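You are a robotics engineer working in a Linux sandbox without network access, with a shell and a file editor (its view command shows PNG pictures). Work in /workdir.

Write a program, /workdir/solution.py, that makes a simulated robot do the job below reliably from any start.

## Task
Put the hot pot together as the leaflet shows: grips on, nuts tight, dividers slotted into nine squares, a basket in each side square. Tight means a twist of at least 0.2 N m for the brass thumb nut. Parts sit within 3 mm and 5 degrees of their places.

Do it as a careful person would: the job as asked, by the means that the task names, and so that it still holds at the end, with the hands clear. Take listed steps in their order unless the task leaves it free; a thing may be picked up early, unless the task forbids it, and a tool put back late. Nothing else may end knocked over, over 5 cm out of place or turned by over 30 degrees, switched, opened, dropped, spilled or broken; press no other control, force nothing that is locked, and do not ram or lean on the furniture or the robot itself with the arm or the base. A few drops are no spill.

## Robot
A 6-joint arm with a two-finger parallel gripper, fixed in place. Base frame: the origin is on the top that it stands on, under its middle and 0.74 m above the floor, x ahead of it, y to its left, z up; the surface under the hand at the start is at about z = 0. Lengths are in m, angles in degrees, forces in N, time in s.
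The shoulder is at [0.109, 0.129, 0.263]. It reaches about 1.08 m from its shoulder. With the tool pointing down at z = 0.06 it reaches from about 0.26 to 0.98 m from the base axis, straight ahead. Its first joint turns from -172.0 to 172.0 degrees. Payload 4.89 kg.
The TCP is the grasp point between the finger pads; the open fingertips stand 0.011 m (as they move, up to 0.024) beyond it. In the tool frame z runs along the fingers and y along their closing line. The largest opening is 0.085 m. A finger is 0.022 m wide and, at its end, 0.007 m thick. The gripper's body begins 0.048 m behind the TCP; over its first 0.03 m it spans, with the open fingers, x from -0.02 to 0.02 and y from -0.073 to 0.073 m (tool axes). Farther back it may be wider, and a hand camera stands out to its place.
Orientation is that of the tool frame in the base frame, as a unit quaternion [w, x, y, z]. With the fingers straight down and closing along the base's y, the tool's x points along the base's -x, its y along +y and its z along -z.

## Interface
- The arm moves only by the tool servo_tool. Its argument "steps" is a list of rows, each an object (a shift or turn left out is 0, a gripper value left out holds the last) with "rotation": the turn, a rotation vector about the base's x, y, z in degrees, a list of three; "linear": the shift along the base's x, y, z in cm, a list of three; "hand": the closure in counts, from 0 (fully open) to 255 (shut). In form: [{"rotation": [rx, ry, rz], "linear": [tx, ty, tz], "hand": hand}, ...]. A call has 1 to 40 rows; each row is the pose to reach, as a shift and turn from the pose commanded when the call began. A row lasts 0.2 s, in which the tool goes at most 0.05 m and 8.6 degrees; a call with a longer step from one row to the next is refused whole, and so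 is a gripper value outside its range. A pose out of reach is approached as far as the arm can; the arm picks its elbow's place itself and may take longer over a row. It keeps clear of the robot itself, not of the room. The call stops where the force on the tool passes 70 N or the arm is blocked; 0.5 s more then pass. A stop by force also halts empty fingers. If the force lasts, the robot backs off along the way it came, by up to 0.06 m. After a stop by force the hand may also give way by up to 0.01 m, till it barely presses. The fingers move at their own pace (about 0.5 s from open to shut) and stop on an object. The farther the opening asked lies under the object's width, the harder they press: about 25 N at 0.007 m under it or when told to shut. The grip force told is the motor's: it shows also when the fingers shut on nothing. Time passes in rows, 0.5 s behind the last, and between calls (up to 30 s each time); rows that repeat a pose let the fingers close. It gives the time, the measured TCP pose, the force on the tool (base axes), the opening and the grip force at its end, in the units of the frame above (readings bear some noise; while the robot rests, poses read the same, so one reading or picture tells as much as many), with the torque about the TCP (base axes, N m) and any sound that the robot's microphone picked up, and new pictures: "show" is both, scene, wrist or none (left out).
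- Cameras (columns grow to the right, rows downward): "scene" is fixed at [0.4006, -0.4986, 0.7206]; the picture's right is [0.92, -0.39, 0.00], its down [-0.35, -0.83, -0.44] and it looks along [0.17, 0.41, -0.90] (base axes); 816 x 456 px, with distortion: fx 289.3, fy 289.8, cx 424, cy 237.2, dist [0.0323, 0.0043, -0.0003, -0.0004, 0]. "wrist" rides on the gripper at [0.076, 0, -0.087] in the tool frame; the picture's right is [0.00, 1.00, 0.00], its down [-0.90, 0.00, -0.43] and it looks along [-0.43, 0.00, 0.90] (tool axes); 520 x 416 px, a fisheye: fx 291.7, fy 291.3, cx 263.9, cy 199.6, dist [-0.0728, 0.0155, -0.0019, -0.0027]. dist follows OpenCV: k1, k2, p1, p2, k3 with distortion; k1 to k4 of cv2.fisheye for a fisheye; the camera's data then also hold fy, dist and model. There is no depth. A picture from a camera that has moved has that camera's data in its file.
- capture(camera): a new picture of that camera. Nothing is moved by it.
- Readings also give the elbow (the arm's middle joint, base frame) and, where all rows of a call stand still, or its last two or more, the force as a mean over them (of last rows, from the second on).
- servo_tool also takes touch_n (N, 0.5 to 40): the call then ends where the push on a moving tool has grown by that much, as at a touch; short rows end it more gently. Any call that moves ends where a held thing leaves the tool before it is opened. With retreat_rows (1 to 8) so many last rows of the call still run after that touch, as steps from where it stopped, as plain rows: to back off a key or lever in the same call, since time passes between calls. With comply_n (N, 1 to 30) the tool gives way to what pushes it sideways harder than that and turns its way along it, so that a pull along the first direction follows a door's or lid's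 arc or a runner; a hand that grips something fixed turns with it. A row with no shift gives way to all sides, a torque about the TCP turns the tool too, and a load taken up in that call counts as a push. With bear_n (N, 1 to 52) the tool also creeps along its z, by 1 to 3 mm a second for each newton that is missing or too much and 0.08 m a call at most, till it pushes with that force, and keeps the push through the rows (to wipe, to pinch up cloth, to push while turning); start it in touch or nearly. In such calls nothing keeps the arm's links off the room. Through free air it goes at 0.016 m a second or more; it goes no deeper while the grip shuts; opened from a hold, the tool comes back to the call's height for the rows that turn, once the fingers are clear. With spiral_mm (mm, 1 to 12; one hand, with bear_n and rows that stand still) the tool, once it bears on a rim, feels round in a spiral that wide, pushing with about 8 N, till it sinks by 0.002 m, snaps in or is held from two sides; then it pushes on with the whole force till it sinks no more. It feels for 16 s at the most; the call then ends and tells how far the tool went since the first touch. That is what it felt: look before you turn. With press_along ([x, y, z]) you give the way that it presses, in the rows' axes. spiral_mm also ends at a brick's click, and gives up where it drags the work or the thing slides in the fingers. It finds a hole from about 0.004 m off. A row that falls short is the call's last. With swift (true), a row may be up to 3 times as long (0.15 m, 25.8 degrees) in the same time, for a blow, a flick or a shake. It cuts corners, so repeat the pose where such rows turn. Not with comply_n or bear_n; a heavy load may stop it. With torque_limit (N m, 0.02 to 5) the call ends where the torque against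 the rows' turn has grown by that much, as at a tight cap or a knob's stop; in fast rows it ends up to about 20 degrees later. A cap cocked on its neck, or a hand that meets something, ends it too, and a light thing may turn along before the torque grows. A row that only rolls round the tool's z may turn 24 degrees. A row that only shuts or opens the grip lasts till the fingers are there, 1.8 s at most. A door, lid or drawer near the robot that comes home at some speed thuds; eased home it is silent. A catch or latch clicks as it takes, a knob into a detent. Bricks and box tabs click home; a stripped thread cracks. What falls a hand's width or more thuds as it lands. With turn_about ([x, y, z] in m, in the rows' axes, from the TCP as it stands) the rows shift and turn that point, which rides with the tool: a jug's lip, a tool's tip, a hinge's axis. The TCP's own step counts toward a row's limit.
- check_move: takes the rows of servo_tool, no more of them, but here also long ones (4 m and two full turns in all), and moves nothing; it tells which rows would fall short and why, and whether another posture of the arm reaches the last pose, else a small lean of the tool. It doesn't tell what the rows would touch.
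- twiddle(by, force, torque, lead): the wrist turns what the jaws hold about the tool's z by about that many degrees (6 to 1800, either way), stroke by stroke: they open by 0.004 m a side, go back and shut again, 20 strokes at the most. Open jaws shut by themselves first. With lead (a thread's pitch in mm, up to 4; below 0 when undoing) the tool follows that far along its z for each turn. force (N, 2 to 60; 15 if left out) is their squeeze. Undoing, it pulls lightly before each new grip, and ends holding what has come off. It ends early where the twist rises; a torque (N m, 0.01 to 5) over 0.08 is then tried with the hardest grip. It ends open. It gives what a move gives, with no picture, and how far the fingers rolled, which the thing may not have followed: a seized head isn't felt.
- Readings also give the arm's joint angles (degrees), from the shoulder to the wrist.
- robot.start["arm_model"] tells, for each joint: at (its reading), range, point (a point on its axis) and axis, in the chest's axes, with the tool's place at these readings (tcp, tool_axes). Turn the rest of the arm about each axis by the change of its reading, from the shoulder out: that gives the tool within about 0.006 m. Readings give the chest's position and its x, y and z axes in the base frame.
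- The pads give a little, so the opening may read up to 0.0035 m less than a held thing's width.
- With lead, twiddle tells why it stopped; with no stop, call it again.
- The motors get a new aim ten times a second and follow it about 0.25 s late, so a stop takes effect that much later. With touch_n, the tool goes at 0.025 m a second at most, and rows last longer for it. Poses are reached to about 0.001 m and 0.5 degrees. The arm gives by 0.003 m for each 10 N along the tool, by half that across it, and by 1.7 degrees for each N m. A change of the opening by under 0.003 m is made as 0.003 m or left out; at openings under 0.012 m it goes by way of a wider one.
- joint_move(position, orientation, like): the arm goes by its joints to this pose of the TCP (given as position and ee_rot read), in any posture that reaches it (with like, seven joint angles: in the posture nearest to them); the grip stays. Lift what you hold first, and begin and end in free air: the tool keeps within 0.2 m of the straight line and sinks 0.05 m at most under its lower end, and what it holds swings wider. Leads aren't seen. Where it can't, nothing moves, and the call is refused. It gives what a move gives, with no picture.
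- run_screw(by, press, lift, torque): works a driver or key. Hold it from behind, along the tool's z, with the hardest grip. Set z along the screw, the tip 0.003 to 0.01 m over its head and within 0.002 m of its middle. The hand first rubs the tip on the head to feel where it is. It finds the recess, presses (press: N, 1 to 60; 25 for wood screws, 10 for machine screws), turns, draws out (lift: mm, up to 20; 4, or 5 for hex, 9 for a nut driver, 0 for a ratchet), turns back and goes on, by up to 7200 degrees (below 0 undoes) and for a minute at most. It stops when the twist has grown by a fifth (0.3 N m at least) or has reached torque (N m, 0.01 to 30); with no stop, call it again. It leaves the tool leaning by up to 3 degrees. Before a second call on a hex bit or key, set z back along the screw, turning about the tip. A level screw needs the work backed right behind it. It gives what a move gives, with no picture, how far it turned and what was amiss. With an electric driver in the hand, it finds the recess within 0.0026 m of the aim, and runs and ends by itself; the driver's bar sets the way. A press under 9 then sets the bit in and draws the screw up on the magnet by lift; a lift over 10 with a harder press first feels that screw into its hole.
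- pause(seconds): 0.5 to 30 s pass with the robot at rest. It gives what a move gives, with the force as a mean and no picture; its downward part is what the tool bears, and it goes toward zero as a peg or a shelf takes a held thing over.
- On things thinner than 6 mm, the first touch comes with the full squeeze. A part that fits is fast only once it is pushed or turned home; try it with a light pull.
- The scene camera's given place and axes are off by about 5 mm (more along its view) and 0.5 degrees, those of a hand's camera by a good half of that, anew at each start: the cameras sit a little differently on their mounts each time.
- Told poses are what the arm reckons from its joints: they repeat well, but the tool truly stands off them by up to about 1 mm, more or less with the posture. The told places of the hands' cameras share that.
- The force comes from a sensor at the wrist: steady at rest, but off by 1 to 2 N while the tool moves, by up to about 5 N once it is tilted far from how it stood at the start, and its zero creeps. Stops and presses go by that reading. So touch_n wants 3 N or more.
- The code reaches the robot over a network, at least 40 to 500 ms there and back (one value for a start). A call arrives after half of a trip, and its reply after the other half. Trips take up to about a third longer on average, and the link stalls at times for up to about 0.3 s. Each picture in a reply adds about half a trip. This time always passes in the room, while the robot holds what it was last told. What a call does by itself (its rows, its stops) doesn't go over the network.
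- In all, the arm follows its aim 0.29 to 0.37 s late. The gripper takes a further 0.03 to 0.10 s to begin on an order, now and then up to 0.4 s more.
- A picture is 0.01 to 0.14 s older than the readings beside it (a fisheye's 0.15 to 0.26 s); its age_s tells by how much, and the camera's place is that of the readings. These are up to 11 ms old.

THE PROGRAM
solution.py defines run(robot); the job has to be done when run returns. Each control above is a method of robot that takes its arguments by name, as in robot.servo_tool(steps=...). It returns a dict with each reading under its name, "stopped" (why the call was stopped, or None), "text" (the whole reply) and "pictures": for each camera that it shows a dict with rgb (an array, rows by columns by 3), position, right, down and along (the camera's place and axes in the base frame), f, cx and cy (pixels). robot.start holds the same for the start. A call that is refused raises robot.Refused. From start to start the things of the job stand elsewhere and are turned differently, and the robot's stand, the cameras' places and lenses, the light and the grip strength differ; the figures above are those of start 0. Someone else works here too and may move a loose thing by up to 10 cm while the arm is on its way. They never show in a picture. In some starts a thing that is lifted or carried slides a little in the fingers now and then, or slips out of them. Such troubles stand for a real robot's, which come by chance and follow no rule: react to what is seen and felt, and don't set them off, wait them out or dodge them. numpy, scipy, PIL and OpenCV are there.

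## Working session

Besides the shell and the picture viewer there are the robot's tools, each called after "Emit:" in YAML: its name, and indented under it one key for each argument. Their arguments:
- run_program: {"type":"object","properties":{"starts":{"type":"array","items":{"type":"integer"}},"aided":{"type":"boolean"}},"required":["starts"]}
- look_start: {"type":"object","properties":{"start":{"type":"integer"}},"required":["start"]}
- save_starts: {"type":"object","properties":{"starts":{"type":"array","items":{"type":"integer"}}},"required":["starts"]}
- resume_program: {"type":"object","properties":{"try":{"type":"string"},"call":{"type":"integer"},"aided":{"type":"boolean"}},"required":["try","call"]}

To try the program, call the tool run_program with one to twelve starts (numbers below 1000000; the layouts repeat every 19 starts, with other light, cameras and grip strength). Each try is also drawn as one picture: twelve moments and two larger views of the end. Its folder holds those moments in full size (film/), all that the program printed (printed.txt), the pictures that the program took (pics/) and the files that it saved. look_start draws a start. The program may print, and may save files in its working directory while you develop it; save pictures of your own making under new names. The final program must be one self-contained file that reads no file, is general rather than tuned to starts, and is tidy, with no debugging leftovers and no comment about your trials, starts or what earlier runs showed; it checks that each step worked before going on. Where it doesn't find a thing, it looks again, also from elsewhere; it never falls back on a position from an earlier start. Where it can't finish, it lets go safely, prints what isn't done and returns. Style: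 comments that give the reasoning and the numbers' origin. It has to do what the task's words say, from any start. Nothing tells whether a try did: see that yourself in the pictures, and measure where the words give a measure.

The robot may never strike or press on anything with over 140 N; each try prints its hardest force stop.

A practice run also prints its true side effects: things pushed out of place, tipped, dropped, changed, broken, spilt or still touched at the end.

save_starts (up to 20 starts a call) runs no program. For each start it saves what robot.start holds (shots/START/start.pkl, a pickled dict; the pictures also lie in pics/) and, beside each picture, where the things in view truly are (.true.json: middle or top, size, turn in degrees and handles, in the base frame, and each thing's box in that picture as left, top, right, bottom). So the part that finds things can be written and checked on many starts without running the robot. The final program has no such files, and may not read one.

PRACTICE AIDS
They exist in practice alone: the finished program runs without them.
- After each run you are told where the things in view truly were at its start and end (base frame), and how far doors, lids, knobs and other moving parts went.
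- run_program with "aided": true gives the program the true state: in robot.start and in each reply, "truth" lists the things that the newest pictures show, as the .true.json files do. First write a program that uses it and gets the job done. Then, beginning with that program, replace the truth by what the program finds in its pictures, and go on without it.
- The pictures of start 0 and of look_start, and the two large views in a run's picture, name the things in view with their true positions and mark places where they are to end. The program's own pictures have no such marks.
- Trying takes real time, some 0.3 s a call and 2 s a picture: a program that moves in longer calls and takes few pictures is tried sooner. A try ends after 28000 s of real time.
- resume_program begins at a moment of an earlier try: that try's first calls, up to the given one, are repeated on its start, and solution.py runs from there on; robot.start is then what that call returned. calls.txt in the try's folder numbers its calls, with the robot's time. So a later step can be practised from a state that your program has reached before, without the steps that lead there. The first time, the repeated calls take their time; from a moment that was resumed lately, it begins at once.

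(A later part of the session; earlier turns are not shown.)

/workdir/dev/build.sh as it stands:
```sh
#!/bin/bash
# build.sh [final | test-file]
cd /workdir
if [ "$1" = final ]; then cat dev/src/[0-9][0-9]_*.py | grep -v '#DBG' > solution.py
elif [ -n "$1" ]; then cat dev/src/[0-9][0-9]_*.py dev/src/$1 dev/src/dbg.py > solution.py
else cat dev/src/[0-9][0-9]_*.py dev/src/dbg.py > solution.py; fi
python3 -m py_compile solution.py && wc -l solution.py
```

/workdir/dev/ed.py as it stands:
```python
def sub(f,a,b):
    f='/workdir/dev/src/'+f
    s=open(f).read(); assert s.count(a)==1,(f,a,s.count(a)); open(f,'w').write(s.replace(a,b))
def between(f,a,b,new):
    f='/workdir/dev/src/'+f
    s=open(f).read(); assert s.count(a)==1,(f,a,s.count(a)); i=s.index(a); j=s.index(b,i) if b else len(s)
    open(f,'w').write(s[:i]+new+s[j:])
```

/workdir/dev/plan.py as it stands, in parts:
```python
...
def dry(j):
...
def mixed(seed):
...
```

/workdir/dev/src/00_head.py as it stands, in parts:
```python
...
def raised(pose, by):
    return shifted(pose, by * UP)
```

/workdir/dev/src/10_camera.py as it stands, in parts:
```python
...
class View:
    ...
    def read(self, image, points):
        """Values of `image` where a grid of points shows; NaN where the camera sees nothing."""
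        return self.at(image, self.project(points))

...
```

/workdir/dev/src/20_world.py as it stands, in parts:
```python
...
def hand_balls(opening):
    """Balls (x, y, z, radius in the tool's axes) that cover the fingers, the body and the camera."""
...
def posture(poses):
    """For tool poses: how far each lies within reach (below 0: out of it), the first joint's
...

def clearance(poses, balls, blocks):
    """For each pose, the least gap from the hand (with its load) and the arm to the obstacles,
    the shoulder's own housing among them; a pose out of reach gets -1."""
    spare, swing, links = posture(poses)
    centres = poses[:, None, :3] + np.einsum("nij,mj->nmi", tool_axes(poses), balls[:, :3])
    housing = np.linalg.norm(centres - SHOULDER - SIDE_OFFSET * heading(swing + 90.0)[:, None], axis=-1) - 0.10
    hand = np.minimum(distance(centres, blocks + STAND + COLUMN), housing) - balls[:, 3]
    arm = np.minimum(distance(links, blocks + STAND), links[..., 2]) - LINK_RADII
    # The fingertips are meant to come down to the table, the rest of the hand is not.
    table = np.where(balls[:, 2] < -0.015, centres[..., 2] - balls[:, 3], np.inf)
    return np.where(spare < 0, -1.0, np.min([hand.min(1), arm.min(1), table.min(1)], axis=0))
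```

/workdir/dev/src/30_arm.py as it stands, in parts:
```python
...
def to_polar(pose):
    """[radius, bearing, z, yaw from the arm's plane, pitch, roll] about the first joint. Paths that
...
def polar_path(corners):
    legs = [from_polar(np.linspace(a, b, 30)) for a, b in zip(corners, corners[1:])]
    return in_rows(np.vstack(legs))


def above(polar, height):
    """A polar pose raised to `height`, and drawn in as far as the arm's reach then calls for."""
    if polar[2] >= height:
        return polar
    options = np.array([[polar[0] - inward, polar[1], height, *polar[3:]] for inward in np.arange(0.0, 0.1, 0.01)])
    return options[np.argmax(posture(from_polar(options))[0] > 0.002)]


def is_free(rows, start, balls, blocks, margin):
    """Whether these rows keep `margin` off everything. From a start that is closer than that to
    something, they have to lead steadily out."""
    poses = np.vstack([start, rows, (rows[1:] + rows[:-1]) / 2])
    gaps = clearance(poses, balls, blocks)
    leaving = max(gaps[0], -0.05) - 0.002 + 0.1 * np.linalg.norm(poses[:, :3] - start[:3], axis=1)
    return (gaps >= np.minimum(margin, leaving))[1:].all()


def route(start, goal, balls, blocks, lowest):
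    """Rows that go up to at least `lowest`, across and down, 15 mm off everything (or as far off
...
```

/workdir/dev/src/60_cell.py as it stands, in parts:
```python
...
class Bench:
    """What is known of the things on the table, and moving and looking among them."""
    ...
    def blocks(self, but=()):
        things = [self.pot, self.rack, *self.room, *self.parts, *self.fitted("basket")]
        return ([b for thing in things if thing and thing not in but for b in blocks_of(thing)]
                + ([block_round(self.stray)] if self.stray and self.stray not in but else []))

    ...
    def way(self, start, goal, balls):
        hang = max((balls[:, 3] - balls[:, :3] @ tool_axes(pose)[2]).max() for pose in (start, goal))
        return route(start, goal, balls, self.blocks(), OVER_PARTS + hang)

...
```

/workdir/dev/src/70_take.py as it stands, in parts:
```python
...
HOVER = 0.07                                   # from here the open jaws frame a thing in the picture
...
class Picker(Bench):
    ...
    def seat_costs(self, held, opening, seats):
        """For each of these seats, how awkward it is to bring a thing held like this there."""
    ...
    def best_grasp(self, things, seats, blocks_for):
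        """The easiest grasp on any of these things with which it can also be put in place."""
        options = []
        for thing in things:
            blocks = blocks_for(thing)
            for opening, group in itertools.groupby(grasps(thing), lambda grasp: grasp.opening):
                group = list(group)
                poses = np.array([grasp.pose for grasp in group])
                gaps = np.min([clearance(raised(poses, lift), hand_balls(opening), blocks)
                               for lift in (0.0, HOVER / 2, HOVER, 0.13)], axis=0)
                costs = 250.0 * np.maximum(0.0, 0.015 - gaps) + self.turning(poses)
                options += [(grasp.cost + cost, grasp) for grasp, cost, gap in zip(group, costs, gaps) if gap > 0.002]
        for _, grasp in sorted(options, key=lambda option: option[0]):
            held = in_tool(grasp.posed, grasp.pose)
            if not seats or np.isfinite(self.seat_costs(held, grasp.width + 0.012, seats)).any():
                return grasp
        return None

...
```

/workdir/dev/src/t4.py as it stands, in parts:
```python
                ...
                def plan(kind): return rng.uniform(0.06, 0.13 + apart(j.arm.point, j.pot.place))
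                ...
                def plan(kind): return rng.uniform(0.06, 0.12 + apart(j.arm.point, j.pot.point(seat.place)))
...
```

```bash
cd /workdir; cat dev/src/85_recover.py
```

```text
# ---------------------------------------------------------------------------------- recovering

MOST_LEAN = 63.0                               # of the tool, beyond which the wrist comes too low
X, Y = np.eye(3)[:2]
ROUND = heading(np.arange(0.0, 180.0, 15.0))

# Where a part that lies any way up can be pinched: (point, closing line, width, cost). Holds far
# from the middle cost more, since the part may pivot in them.
HOLDS = {"grip": [([x, 0.0, MIDDLES["grip"]], axis, width, 80.0 * abs(x)) for x in (0.0, 0.028, -0.028)
                  for axis, width in ((Y, 2 * GRIP_HALF[1]), (UP, GRIP_HEIGHT))]
         + [(MIDDLES["grip"] * UP, X, 2 * GRIP_HALF[0], 4.0)],
         "nut": [(MIDDLES["nut"] * UP, axis, 2 * NUT_RADIUS, 0.0) for axis in ROUND]
         + [(NUT_HEIGHT / 2 * UP, UP, NUT_HEIGHT, 3.0)],
         "basket": [(MIDDLES["basket"] * UP, axis, 2 * KNOB_RADIUS, 0.0) for axis in ROUND]
         + [(BASKET_RIM / 2 * UP, axis, 2 * BASKET_RADIUS, 6.0) for axis in ROUND],
         "divider": [([x, 0.0, z], axis, width, 50.0 * abs(x)) for x in (0.0, 0.05, -0.05, 0.07, -0.07, 0.09, -0.09)
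                     for z, axis, width in ((DIVIDER_HEIGHT - 0.006, Y, 0.002), (0.006, Y, 0.002),
                                            (DIVIDER_HEIGHT / 2, UP, DIVIDER_HEIGHT))]}

Pinch = collections.namedtuple("Pinch", "cost pose width opening held")


def turned(axis, angle):
    return Rotation.from_rotvec(np.radians(angle) * np.asarray(axis)).as_matrix()


def lean_of(axes):
    return np.degrees(np.arccos(np.clip(-axes[..., 2, 2], -1.0, 1.0)))


def pinches(part):
    """Ways to pinch a part from above or at a slant, deep between the pads or at their very tips.
    The pads may take a divider's faces askew, as it turns into line with them when lifted."""
    found = []
    for point, axis, width, cost in HOLDS[part.kind]:
        across = Y if abs(axis[0]) > 0.99 else unit(np.cross(axis, np.cross(X, axis)))
        skews = (0, 15, -15, 30, -30) if width < 0.003 else (0,)
        sides = (0.0,) if part.kind == "divider" else (0.0, 0.007, -0.007)
        opening = min(0.085, width + (0.010 if width == DIVIDER_HEIGHT else 0.015))
        for sign, turn, skew in itertools.product((1, -1), range(0, 360, 15), skews):
            own = turned(axis, turn) @ np.column_stack([across, sign * axis, np.cross(across, sign * axis)])
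            axes = part.axes @ turned(X, skew) @ own
            if lean_of(axes) > MOST_LEAN:
                continue
            for side, past in itertools.product(sides, (0.008, 0.005, 0.002)):
                on_pad = np.array([side, 0.0, finger_reach(width) - past])
                effort = cost + (lean_of(axes) / 35) ** 2 + abs(skew) / 15 + 150 * abs(side) + 400 * (0.008 - past)
                found.append(Pinch(effort, pose_of(part.point(point) - axes @ on_pad, axes), width, opening,
                                   Thing(part.kind, on_pad - point @ own, own.T)))
    return found


def backed(poses, by):
    """Poses drawn back along their own fingers."""
    return poses - by * np.concatenate([tool_axes(poses)[..., 2], np.zeros_like(poses[..., 3:])], -1)


def gap_to(points, balls):
    return (np.linalg.norm(points[:, None] - balls[:, :3], axis=-1) - balls[:, 3]).min()


class Rescuer(Fitter):
    """Finds a part that has fallen or lies awkwardly, and stands it up on a free spot. Each time
    that it has let go of the part it looks at it anew, so it does not matter how the part settles."""

    def look_around(self, target, away, tilts, yaw):
        """Pictures of a point from four sides, each at the first tilt that has it in plain sight."""
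        views, blocks = [], self.details()
        for side in yaw + np.arange(0.0, 360.0, 90.0):
            eyes = [target + away * turned(heading(side + 90.0), -tilt) @ UP for tilt in tilts]
            clear = [tilt for tilt, eye in zip(tilts, eyes) if in_sight(target[None], eye, blocks)]
            with contextlib.suppress(NoWay):
                views.append(self.look_at(target, away, side + TURNS[:5], clear or [min(tilts)]))
        return views

    def seen_near(self, views, kind, spot, reach):
        """Parts of a kind near a spot that are not where one is known to be, the plainest first."""
        if len(views) < 2:
            return []
        if kind == "divider":
            fits = [fit_plate(views, spot, reach, self.racked + self.fitted(kind), self.details())]
        else:
            known = [part for part in self.parts if part.kind == kind] + self.fitted(kind)
            views = [view.without([part.point(BODIES[kind]) for part in known]) for view in views]
            fits = [fit_body(views, kind, point, self.details())
                    for point in crossings(views, kind, spot, reach, self.details())[:3]]
        note('near', [(part, share) for part, share in fits])  #DBG
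        return [part for part, share in sorted(fits, key=lambda pair: -pair[1]) if share > 0.4]

    def locate(self, kind, spot):
        """Looks for a stray part round a spot, and failing that all over the table. What shows
        there is then measured from closer by and at more of a slant."""
        for centre in [spot, *self.table_pieces()]:
            inward = min(1.0, 0.85 / apart(centre, SHOULDER))
            target = (SHOULDER + inward * (centre - SHOULDER)) * [1, 1, 0] + 0.08 * UP
            views = self.look_around(target, 0.29, (25, 10), self.arm.pose[3])
            for self.stray in self.seen_near(views, kind, target, 0.3):
                away = 0.2 if kind in ("grip", "nut") else 0.26
                yaw = self.stray.yaw + 90.0 * round(wrap(self.arm.pose[3] - self.stray.yaw) / 90.0)
                close = self.look_around(self.stray.middle, away, (40, 25, 10, 55), yaw)
                found = self.seen_near(close if len(close) > 2 else close + views, kind, self.stray.middle, 0.06)
                if found:
                    self.stray = found[0]
                    self.update_parts(views, target, 0.2)
                    return
            self.stray = None
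            if views:
                self.update_parts(views, target, 0.2)
        raise Trouble(f"the {kind} is nowhere to be seen")

    def free_spots(self, room):
        """Places well on the table and within easy reach that have this much room round them."""
        plan = Plan(self.overview, self.pot.place, 0.5, 0.0, 0.02)
        on_table = plan.mean_over(plan.share("table"), ring(0.0, room + 0.03), room + 0.03, 0.0) > 0.8
        gaps = distance(plan.points, self.blocks(but=[self.stray]) + STAND)
        awkward = np.maximum(0.0, np.abs(np.linalg.norm((plan.points - SHOULDER)[..., :2], axis=-1) - 0.6) - 0.1)
        worth = 1.0 + np.minimum(gaps, room + 0.08) - awkward - 0.1 * np.linalg.norm(plan.points - self.arm.point, axis=-1)
        return [place for _, place, _ in plan.peaks(lambda _: worth, [0.0], 0.0, 0.07, on_table & (gaps > room))[:10]]

    def can_pinch(self, poses, opening, width, blocks):
        """For poses at which the jaws shut or open, the least gap on the hand's way there."""
        gaps = np.minimum(*[clearance(poses, hand_balls(jaws), blocks) for jaws in (opening, width)])
        for way in (backed(poses, 0.015), *(raised(backed(poses, 0.03), lift) for lift in (0.0, 0.025, 0.05, 0.1))):
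            free = gaps > 0
            if free.any():
                gaps[free] = np.minimum(gaps[free], clearance(way[free], hand_balls(opening), blocks))
        return gaps

    def free_pinches(self, part):
        """The pinches with which the hand gets to a part, the best first. The fingertips have to
        rub on the table to catch the edges of a divider that lies flat on it."""
        floor = block(part.place, 0.0, 0.0, 0.0, -0.004 if part.kind == "divider" else -0.001, 5.0)
        blocks = [b for b in self.details() if distance(part.middle, [b]) < 0.35]
        found = []
        for (width, opening), group in itertools.groupby(sorted(pinches(part), key=lambda pinch: pinch.width),
                                                         lambda pinch: (pinch.width, pinch.opening)):
            body = hand_balls(width)[hand_balls(width)[:, 2] < -0.03]
            group = [pinch for pinch in group if gap_to(pinch.held.skin, body) > 0.002]
            poses = np.array([pinch.pose for pinch in group]).reshape(-1, 6)
            gaps = self.can_pinch(poses, opening, width, blocks)
            over_floor = clearance(poses, hand_balls(width), [floor])
            found += [pinch._replace(cost=pinch.cost + 500.0 * max(0.0, 0.006 - gap))
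                      for pinch, gap, over in zip(group, gaps, over_floor) if gap > 0.0005 and over > 0]
        return sorted(found, key=lambda pinch: pinch.cost)

    def table_pose(self, held, width, up, slack, spots):
        """The best pose for letting go of a part on the table, with `up` (in the tool's axes)
        within `slack` of upright; or None."""
        lean = math.degrees(math.acos(np.clip(-up[2], -1.0, 1.0)))
        opening = min(0.085, width + 0.012)
        for eased in np.linspace(0.0, min(slack, lean), 4):
            if lean - eased > MOST_LEAN:
                continue
            upward = turned(unit(np.cross(UP, up) + 1e-9), eased) @ up
            balls, skin = hand_balls(opening), held.skin
            height = max(-(skin @ upward).min(), (balls[:, 3] - balls[:, :3] @ upward).max() - 0.002)
            if height + (skin @ upward).min() > 0.005:
                continue           # the hand would meet the table first, and the part would fall
            leans = np.degrees([math.asin(-upward[0]), math.atan2(-upward[1], -upward[2])])
            for spot in spots:
                poses = np.array([make_pose(height * UP, yaw, *leans) for yaw in np.arange(0.0, 360.0, 20.0)])
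                poses[:, :2] = (spot - tool_axes(poses) @ skin.mean(0))[:, :2]
                gaps = np.minimum(self.can_pinch(poses, opening, width, self.blocks(but=[self.stray])),
                                  posture(poses)[0] / 2)
                if gaps.max() > 0.003:
                    return poses[np.argmax(np.minimum(gaps, 0.015) - 0.002 * self.turning(poses) - (gaps <= 0.003))]
        return None

    def rim_places(self):
        """Where a divider can lie across the pot's rim, its top edge standing 17 mm out over it,
        so that the hand can take it by its faces and stand it up."""
        places = []
        for turn, side in itertools.product((90, -90, 100, -100, 80, -80), (1, -1)):
            out = heading(self.pot.yaw + turn)
            axes = np.column_stack([side * np.cross(UP, out), side * UP, out])
            divider = Thing("divider", self.pot.place + 0.075 * out + (RIM_TOP + 0.001) * UP, axes)
            if side < 0 and places and np.allclose(places[-1].place, divider.place):
                places.append(divider)
            elif side > 0 and any(pinch.held.axes[2, 2] < -0.7 for pinch in self.free_pinches(divider)):
                places.append(divider)
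        return places

    def plan_move(self, part, skip):
        """A pinch and a pose at which to let go that bring a part nearer to standing upright: at
        once if that can be done; else by way of its side (a nut) or of the pot's rim (a divider);
        else just out into the open. The `skip` best pinches have failed before."""
        spots = self.free_spots(0.12 if part.kind == "divider" else 0.06)
        options = self.free_pinches(part)

        def on_table(up, slack):
            return lambda pinch: self.table_pose(pinch.held, pinch.width, up(pinch.held.axes), slack, spots)

        def on_rim(pinch):
            poses = np.array([tool_pose(pinch.held, place) for place in rim]).reshape(-1, 6)
            poses = poses[lean_of(tool_axes(poses)) < MOST_LEAN]
            free = self.can_pinch(poses, pinch.opening, pinch.width, self.details()) > 0.0005
            return poses[free][0] if free.any() and pinch.width > 0.003 else None

        def nearer(axis):
            return -axis * np.sign(axis[2] + 1e-9)

        if part.kind == "divider":
            stages = [on_table(lambda axes: axes[:, 2], 0.0), on_rim, on_table(lambda axes: nearer(axes[:, 1]), 55.0)]
        elif part.kind == "grip":
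            stages = [on_table(lambda axes: nearer(axes[:, 2]), 48.0)]
        else:
            stages = [on_table(lambda axes: axes[:, 2], 15.0),
                      on_table(lambda axes: unit(axes[2, 2] * axes[:, 2] - UP + 1e-9), 12.0)]
        for stage in stages:
            rim = self.rim_places() if stage is on_rim else []
            tried, plans = set(), []
            for pinch in options:
                key = (pinch.width, *pinch.held.axes.round(2).ravel())
                goal = None if key in tried else stage(pinch)
                tried.add(key)
                if goal is not None:
                    plans.append((pinch.cost + (lean_of(tool_axes(goal)) / 35) ** 2, pinch, goal))
                if len(plans) > 5 + skip:
                    break
            if plans:
                note('stage', stages.index(stage), len(options), len(plans))  #DBG
                return sorted(plans, key=lambda plan: plan[0])[skip % len(plans)][1:]
        raise Trouble(f"the hand cannot get at the {part.kind} where it lies")

    def reach_in(self, pose):
        """Goes to just behind a pose among the pot's or the rack's pieces, coming from above."""
        near = backed(pose, 0.03)
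        self.travel([raised(near, lift) for lift in (0.05, 0.075, 0.1, 0.13)])
        if self.arm.feel(near, 6.0, pace=0.005):
            raise Trouble("the hand met something on its way down")
        self.arm.settle_on(near)

    def lift_out(self):
        """Lifts what is held, first 2 cm the way in which it comes free most easily."""
        start, blocks = self.arm.pose, self.details() + TABLE
        skin = self.load(self.held).skin

        def ease(step):
            way = np.array([step / 3, step, step + 0.02 * UP, step + 0.04 * UP, step + 0.07 * UP])
            hand = clearance(start + np.pad(way, ((0, 0), (0, 3))), hand_balls(self.width), blocks)
            load = distance(skin + way[:, None], blocks).min(1)
            return np.minimum(hand, 0.003).sum() + np.minimum(load, 0.003).sum() + 0.1 * step[2]

        step = max([0.02 * UP, *rings((0.012, 0.016), (0.018, 0.008))[::2]], key=ease)
        note('lift', step * 1e3)  #DBG
        if self.arm.feel(shifted(start, step), 15.0) or self.arm.feel(shifted(start, step + 0.07 * UP), 15.0, pace=0.005):
            self.arm.feel(start, 8.0)
            kind, self.held = self.held.kind, None
            raise Trouble(f"the {kind} is caught on something")

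    def pinch(self, pinch):
        self.arm.jaws(pinch.opening)
        self.reach_in(pinch.pose)
        self.arm.feel(pinch.pose, 6.0)
        if np.linalg.norm(self.arm.point - pinch.pose[:3]) > 0.004:
            raise Trouble("the fingers met something short of the part")
        self.width = self.arm.jaws(0.0)
        note('pinch', pinch.pose, pinch.width, pinch.held.place * 1e3, self.width, self.arm.reading['ft_force'])  #DBG
        if not -min(0.004, pinch.width / 2) < self.width - pinch.width < 0.008:
            raise Trouble(f"the jaws shut to {self.width * 1000:.1f} mm, which is no {pinch.held.kind}")
        self.width, self.held = pinch.width, pinch.held
        self.lift_out()
        self.stray = self.lost = None

    def set_down(self, goal):
        """Feels the held part down till it stands, and loosens the jaws."""
        self.travel([raised(goal, lift) for lift in (0.05, 0.075, 0.1)])
        self.arm.settle_on(raised(goal, 0.02))
        self.press_down(goal[2], 4.0)
        note('set down', self.arm.pose, (self.arm.point[2] - goal[2]) * 1e3)  #DBG
        self.stray, self.held = self.load(self.held), None
        self.lost = self.stray.middle
        self.arm.straight(raised(self.arm.pose, 0.001))
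        self.arm.jaws(min(0.085, self.width + 0.012))

    def back_off(self):
        """Loosens the jaws and, from among the things, draws the hand back along its fingers and up."""
        self.held = None
        if self.arm.opening < 0.08:
            self.arm.jaws(max(0.014, self.arm.opening + 0.005))
        if self.arm.point[2] < OVER_PARTS:
            self.arm.feel(backed(self.arm.pose, 0.03), 15.0, pace=0.005)
            self.arm.straight(from_polar(above(to_polar(self.arm.pose), self.arm.point[2] + 0.08)[None])[0])

    def take_anew(self):
        """Shifts the loose jaws along a divider that stands on the table, to hold it as usual."""
        divider = upright("divider", self.stray.middle * [1, 1, 0], self.stray.yaw)
        turn = 0 if abs(wrap(self.arm.pose[3] - divider.yaw)) < 90 else 180
        grasp = Grasp(divider, turn, -25, 0.002, 0.014, 0.0)
        self.arm.straight(grasp.pose)
        shift, plain = divider_shift(self.arm.look(), divider, ends=(near_end(divider, self.arm.axes),))
        note('anew', shift * 1e3, plain)  #DBG
        if plain > 0.3 and abs(shift) < 0.015:
            grasp = grasp.on(divider.moved(np.array([shift, 0, 0, 0, 0, 0])))
        self.close_on(grasp)
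        self.stray = self.lost = None
        self.arm.straight(raised(self.arm.pose, 0.11))

    def put_aside(self):
        """Stands the held part on a free spot, from where it can be taken anew."""
        kind = self.held.kind
        goal = self.table_pose(self.held, self.width, self.held.axes[:, 2], 0.0 if kind == "divider" else 15.0,
                               self.free_spots(0.12 if kind == "divider" else 0.06))
        if goal is None:
            raise Trouble(f"there is no free spot for the {kind}")
        self.set_down(goal)

    def seat_under(self, part, seats):
        """The one of these seats on which a part sits properly, if any."""
        for seat in seats:
            off = min(np.linalg.norm(part.place - place.place) + 0.0005 * part.tilt
                      + (0.0 if part.kind in ROUND_KINDS else 0.001 * abs(wrap(part.yaw - place.yaw)))
                      for place in seat.on(self.pot))
            if off < 0.01 and self.sits(seat, lambda: self.look_at(part.middle, 0.2)):
                return seat
        return None

    def stands_ready(self, part, seats):
        """Whether a part stands so that it can be fetched as usual; if so, it is listed for that."""
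        if part.kind == "divider":
            along, across, _ = np.abs((part.middle - self.rack.place) @ self.rack.axes)
            high = abs(part.middle[2] + DIVIDER_HEIGHT / 2 - RACK_TOP)
            return part.tilt < 7 and high < 0.003 and along < 0.03 and across < 0.07
        standing = upright(part.kind, part.place * [1, 1, 0], part.yaw)
        if part.tilt < 10 and abs(part.place[2]) < 0.003 and self.best_grasp(
                [standing], seats[0].on(self.pot), lambda _: self.blocks(but=[self.stray])):
            self.parts.append(standing)
            return True
        return False

    def recover(self, seats, attempt):
        """Finds the lost part and, unless it is fine where it lies, moves it once. Returns the seat
        that it turns out to sit on, if any. A divider that is stood up stays in the hand."""
        kind = seats[0].kind
        self.arm.jaws(0.085)
        self.look_into_pot(self.arm.pose[3])
        self.locate(kind, self.lost)
        part, self.lost = self.stray, self.stray.middle
        if (kind == "grip" and part.tilt > 90) or (kind == "divider" and not seats[0].slots_up):
            part = part.flipped()
        note('located', part, part.tilt)  #DBG
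        seat = self.seat_under(part, seats)
        if seat:
            return seat
        if self.stands_ready(part, seats):
            self.stray = self.lost = None
            return None
        if kind == "divider" and part.skin[:, 2].max() < 0.005:
            part = centred(kind, part.middle * [1, 1, 0] + 0.001 * UP, flat_axes(part))
        pinch, goal = self.plan_move(part, attempt)
        self.pinch(pinch)
        self.set_down(goal)
        self.move_on()
        return None

    def move_on(self):
        """After setting a part down: a divider that stands would fall, so the hand stays on it."""
        if self.stray.kind == "divider" and self.stray.tilt < 5:
            self.take_anew()
        else:
            self.back_off()


def flat_axes(divider):
    """A divider's axes once it is laid quite flat."""
    y = np.sign(divider.axes[2, 1]) * UP
    x = heading(bearing(divider.axes[:, 0]))
    return np.column_stack([x, y, np.cross(x, y)])
```

```bash
cd /workdir; cat dev/ed.py dev/lib.py dev/log.sh; python3 - <<'E'
import sys; sys.path.insert(0,'dev')
from ed import *
sub('20_world.py','''def clearance(poses, balls, blocks):''','''def clearance(poses, balls, blocks, overreach=0.0):''')
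sub('20_world.py','''np.where(spare < 0, -1.0,''','''np.where(spare < -overreach, -1.0,''')
sub('30_arm.py','''    something, they have to lead steadily out."""''','''    something, they have to lead steadily out. In passing, the arm may use a little of the reach
    that is kept in reserve."""''')
sub('30_arm.py','''    gaps = clearance(poses, balls, blocks)
    leaving''','''    gaps = clearance(poses, balls, blocks, overreach=0.004)
    leaving''')
E
(time python3 dev/plan.py 6) 2>&1 | tail -5; for k in 88 113 132 140 141; do python3 dev/plan.py mix $k $((k+1)); done
```

```text
def sub(f,a,b):
    f='/workdir/dev/src/'+f
    s=open(f).read(); assert s.count(a)==1,(f,a,s.count(a)); open(f,'w').write(s.replace(a,b))
def between(f,a,b,new):
    f='/workdir/dev/src/'+f
    s=open(f).read(); assert s.count(a)==1,(f,a,s.count(a)); i=s.index(a); j=s.index(b,i) if b else len(s)
    open(f,'w').write(s[:i]+new+s[j:])
import glob,json,pickle,os,re,time,sys
for f in sorted(glob.glob('/workdir/dev/src/[0-8][0-9]_*.py')): exec(compile(open(f).read(),f,'exec'))
np.set_printoptions(precision=4,suppress=True,linewidth=200)
def pic_of(png):
    d=json.load(open(png[:-4]+'.json')); d['rgb']=cv2.imread(png)[:,:,::-1].copy(); return d
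def view_of(png,opening=0.085,mount=np.zeros(6)): return View(pic_of(png),opening,mount)
def pics(run,cam='wrist'): return sorted(glob.glob(f'/workdir/runs/{run}/pics/*_{cam}.png'),key=lambda p:int(os.path.basename(p).split('_')[0]))
def truth(start):
    out={}
    for f in glob.glob(f'/workdir/shots/{start%19}/pics/*.true.json'):
        for t in json.load(open(f))['things']:
            l=out.setdefault(t['name'],[])
            if not any(np.hypot(t['centre'][0]-u[0],t['centre'][1]-u[1])<0.01 for u in l): l.append([*t['centre'],t['yaw'],t['tilt']])
    return out
def tile(ims,cols,out='/workdir/v/a.png'):
    H=max(i.shape[0] for i in ims);W=max(i.shape[1] for i in ims)
    ims=[cv2.copyMakeBorder(np.ascontiguousarray(i if i.ndim==3 else np.dstack([i]*3)).astype(np.uint8),0,H-i.shape[0]+2,0,W-i.shape[1]+2,0) for i in ims]
    while len(ims)%cols: ims.append(ims[0]*0)
    cv2.imwrite(out,np.vstack([np.hstack(ims[i:i+cols]) for i in range(0,len(ims),cols)]))
#!/bin/bash
# log.sh start [grep pattern]
d=$(ls -d /workdir/runs/*_start$1 | tail -1)
grep -v 'spot \|rack rack' $d/log.txt | grep -E "${2:-.}" | cut -c1-${3:-200}
6 0 -30 0 -30 d-20 d-20 d-20 d-20 0 -15 -30 -30 714 [] 2

real	0m2.884s
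user	0m2.824s
sys	0m0.236s
113 [13, 18] 15 15 -15 -30 d-20 d-20 d-20 d-20 0 0 0 0 ['grip: the arm has no free way there @[57, 63]']
132 [15, 10] 0 0 0 -30 d-20 d-20 d-20 d-20 0 0 0 0 ['basket: the arm has no free way there @[57, 63]', 'basket: the arm has no free way there @[57, 63]']
```

```bash
cd /workdir; sed -n 55,66p dev/plan.py | cut -c1-200; python3 - <<'E'
import sys; sys.path.insert(0,'dev')
from ed import *
sub('70_take.py','''            if not seats or np.isfinite(self.seat_costs(held, grasp.width + 0.012, seats)).any():
                return grasp''','''            if (np.isfinite(self.seat_costs(held, grasp.width + 0.012, seats)).any()
                    and self.way(self.arm.pose, raised(grasp.pose, HOVER), hand_balls(grasp.opening)) is not None):
                return grasp''')
E
grep -n "best_grasp\|divider_grasp" dev/src/[0-9]*.py;  for k in 113 132; do python3 dev/plan.py mix $k $((k+1)); done
```

```text
                j.look_at(g.thing.place,0.33,g.pose[3]+TURNS); g=ch()
                info.append(f'{g.pitch}'+('e' if seat.kind=='grip' and g.turn%180 else ''))
                j.arm.jaws(g.opening); j.travel([raised(g.pose,HOVER)]); j.arm.straight(g.pose); j.width=j.arm.jaws(g.width)
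                j.parts.remove(g.thing)
                j.held=in_tool(g.posed,g.pose); j.arm.straight(raised(g.pose,0.11))
            c=j.seat_costs(j.held,j.width+0.012,seats)
            goal=tool_pose(j.held,seats[c.argmin()]); j.travel([raised(goal,LEAD_IN[seat.kind]-seat.place[2])]); j.arm.straight(goal); j.let_go()
            j.filled.append(seat)
        except (Trouble,AssertionError) as t:
            import traceback
            bad.append(f'{seat.kind}: {t} @{[f.lineno for f in traceback.extract_tb(sys.exc_info()[2])][:3]}'); j.held=None
    return info,bad
dev/src/70_take.py:73:    def best_grasp(self, things, seats, blocks_for):
dev/src/70_take.py:116:            return self.best_grasp(parts, seats, lambda part: self.blocks(but=[part]))
dev/src/70_take.py:192:    def divider_grasp(self, dividers, among, seats):
dev/src/70_take.py:196:        return self.best_grasp(dividers, seats, blocks_for)
dev/src/70_take.py:201:        return [divider for divider, there in zip(self.racked, moved) if self.divider_grasp([there], moved, seats)]
dev/src/70_take.py:232:        grasp = self.divider_grasp([leading], self.racked, seats)
dev/src/70_take.py:251:            grasp = self.divider_grasp(likely or [divider for divider, _ in dividers], self.racked, seats)
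dev/src/85_recover.py:325:        if part.tilt < 10 and abs(part.place[2]) < 0.003 and self.best_grasp(Traceback (most recent call last):
  File "/workdir/dev/plan.py", line 81, in <module>
    j,ab=mixed(k); info,bad=dry(j)
                            ~~~^^^
  File "/workdir/dev/plan.py", line 56, in dry
    info.append(f'{g.pitch}'+('e' if seat.kind=='grip' and g.turn%180 else ''))
                   ^^^^^^^
AttributeError: 'NoneType' object has no attribute 'pitch'
```

```bash
cd /workdir; cat > dev/t_route.py <<'E'
import sys
ks=list(map(int,sys.argv[1:])); sys.argv=sys.argv[:1]
__name__='x'
exec(open('/workdir/dev/plan.py').read())
_way=Bench.way
def way(s,a,b,balls):
    r=_way(s,a,b,balls)
    if r is None:
        print('noway',a.round(3),b.round(3),'\n   polar',to_polar(a).round(2),to_polar(b).round(2),clearance(np.array([a,b]),balls,s.blocks()).round(3), posture(np.array([a,b]))[0].round(3))
        A,B=to_polar(a),to_polar(b)
        rows=polar_path([A,above(A,.17),above(B,.17),B]); print('   ',clearance(rows,balls,s.blocks(),0.004).round(3), posture(rows)[0].round(3))
        s.n=getattr(s,'n',0)+1
        if s.n>1: raise SystemExit
    return r
Bench.way=way
for k in ks:
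    j,ab=mixed(k); print(j.pot.place,j.room[0].place,j.room[1].yaw)
    try: print(dry(j))
    except (SystemExit,AttributeError): pass
E
python3 dev/t_route.py 113 132
```

```text
[ 0.3438 -0.4686  0.    ] [ 0.49   -0.4873  0.    ] 0.0
noway [  0.059  -0.923   0.226 127.082 -15.      0.   ] [  0.09   -0.959   0.1   -97.918  15.      0.   ] 
   polar [   0.92  -90.07    0.23 -142.85  -15.      0.  ] [  0.96 -88.2    0.1   -9.72  15.     0.  ] [0.115 0.039] [0.017 0.011]
    [ 0.118  0.126 -1.    -1.    -1.    -1.    -1.    -1.    -1.    -1.    -1.    -1.    -1.    -1.    -1.    -1.    -1.    -1.    -1.    -1.     0.101  0.08   0.051  0.039] [ 0.013  0.005 -0.006 -0.015 -0.023 -0.031 -0.037 -0.042 -0.045 -0.047 -0.047 -0.046 -0.044 -0.041 -0.036 -0.031 -0.025 -0.018 -0.012 -0.005  0.001  0.006  0.01   0.011]
[ 0.2831 -0.4265  0.    ] [ 0.5056 -0.5652  0.    ] 0.0
noway [  0.072  -0.634   0.226  92.027 -15.      0.   ] [ 0.073 -0.685  0.175 92.027  0.     0.   ] 
   polar [   0.63  -88.94    0.23 -179.03  -15.      0.  ] [   0.69  -88.87    0.18 -179.1     0.      0.  ] [0.016 0.022] [0.004 0.   ]
    [0.012 0.008 0.01  0.017 0.022] [0.004 0.003 0.002 0.001 0.   ]
noway [  0.072  -0.634   0.226  92.027 -15.      0.   ] [  0.073  -0.685   0.175 107.027   0.      0.   ] 
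   polar [   0.63  -88.94    0.23 -179.03  -15.      0.  ] [   0.69  -88.87    0.18 -164.1     0.      0.  ] [0.016 0.022] [0.004 0.03 ]
    [0.013 0.008 0.007 0.011 0.017 0.022] [0.007 0.012 0.018 0.024 0.028 0.03 ]
```

```bash
cd /workdir; python3 - <<'E'
import sys; sys.path.insert(0,'dev')
from ed import *
between('30_arm.py','def route(','class Arm:','''def route(start, goal, balls, blocks, lowest):
    """Rows that go up to at least `lowest`, across and down, 15 mm off everything or at need 6 mm
    (or as far off as the ends are); or None. Where no plain arc will do, the arm swings before or
    after it changes its reach, or turns the hand at mid reach, if need be well ahead of the pole."""
    ends = clearance(np.array([start, goal]), balls, blocks)
    if ends[1] < 0:
        return None
    a, b = to_polar(start), to_polar(goal)
    half, ahead = (a + b) / 2, np.array([1.0, 0.7, 1.0, 1.0, 1.0, 1.0])
    detours = ([], [(a[0], half)], [(b[0], half)], *([(radius, a), (radius, b)] for radius in (0.55, 0.75, 0.42)),
               [(a[0], (a + half) / 2), (0.55, half), (0.55, b)], [(b[0] - 0.1, b)],
               [(0.75, a * ahead), (0.75, b * ahead)])
    for margin, detour, height in itertools.product((0.015, 0.006), detours, lowest + np.array([0.0, 0.05, 0.12, 0.2])):
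        over_a, over_b = above(a, height), above(b, height)
        level = max(over_a[2], over_b[2])
        rows = polar_path([a, over_a, *([radius, c[1], level, *c[3:]] for radius, c in detour), over_b, b])
        if is_free(rows, start, balls, blocks, np.clip(ends.min() - 0.002, 0.0, margin)):
            return rows
    return None


''')
E
python3 dev/t_route.py 113 132; python3 dev/plan.py 2>&1 | cut -c1-160
```

```text
[ 0.3438 -0.4686  0.    ] [ 0.49   -0.4873  0.    ] 0.0
(['15', '15', '-15', '-30', 'd-20', 'd-20', 'd-20', 'd-20', '0', '0', '0', '0'], [])
[ 0.2831 -0.4265  0.    ] [ 0.5056 -0.5652  0.    ] 0.0
(['0', '0', '0', '-30', 'd-20', 'd-20', 'd-20', 'd-20', '0', '0', '0', '-15'], [])
0 0 0 0 0 d-20 d-20 <0.030> d-20 <0.030> d-20 <0.030> d-20 0 0 0 0 658 [] 3
1 0 -45 0 -15 d-20 d-20 d-20 d-20 0 0 0 -30 706 [] 2
2 0 -15 0 0 d-20 d-20 d-20 d-20 0 0 -45 -45 771 [] 3
3 0 -30 0 -15 d-20 d-20 d-20 d-20 0 0 0 -30 737 [] 2
4 0 0 0 -15 d-20 d-20 d-20 d-20 0 0 -30 -45 778 [] 3
5 0 0 0 -15 d-20 d-20 d-20 d-20 0 0 0 0 670 [] 3
6 0 -30 0 -30 d-20 d-20 d-20 d-20 0 -15 -30 -30 714 [] 2
7 0 30 0 15 d-20 d-20 d-20 d-20 0 0 0 -30 718 [] 2
8 0 0 0 0 d-20 d-20 d-20 d-20 0 0 0 -30 735 [] 2
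9 0 -30 0 -30 d-20 d-20 d-20 d-20 0 0 -15 -30 735 [] 3
10 0 0 0 -30 d-20 d-20 d-20 d-20 0 0 -15 -30 707 [] 2
11 0 15e 0 15 d-20 d-20 d-20 d-20 0 0 0 -15 727 [] 2
12 0 0 0 0 d-20 d-20 d-20 d-20 0 0 0 -30 674 [] 2
13 0 -15 0 0 d-20 d-30 d-20 d-20 0 0 0 -30 709 [] 2
14 0 0 -15 -15 d-20 d-20 d-20 d-20 0 0 0 0 699 [] 3
15 0 -30e 0 0 d-20 d-20 d-20 d-20 0 0 0 -15 696 [] 2
16 0 0 0 0 d-20 d-20 d-20 <0.110> d-20 <0.110> d-20 <0.110> d-20 0 -15 -15 -15 705 [] 3
17 0 -30e 0 0 d-20 d-20 d-20 d-20 0 0 0 -15 721 [] 2
18 -15 -15 -15 -30 d-20 d-20 d-20 d-20 0 0 0 0 703 [] 2
```

```bash
cd /workdir; dev/build.sh
```

```text
2410 solution.py
```

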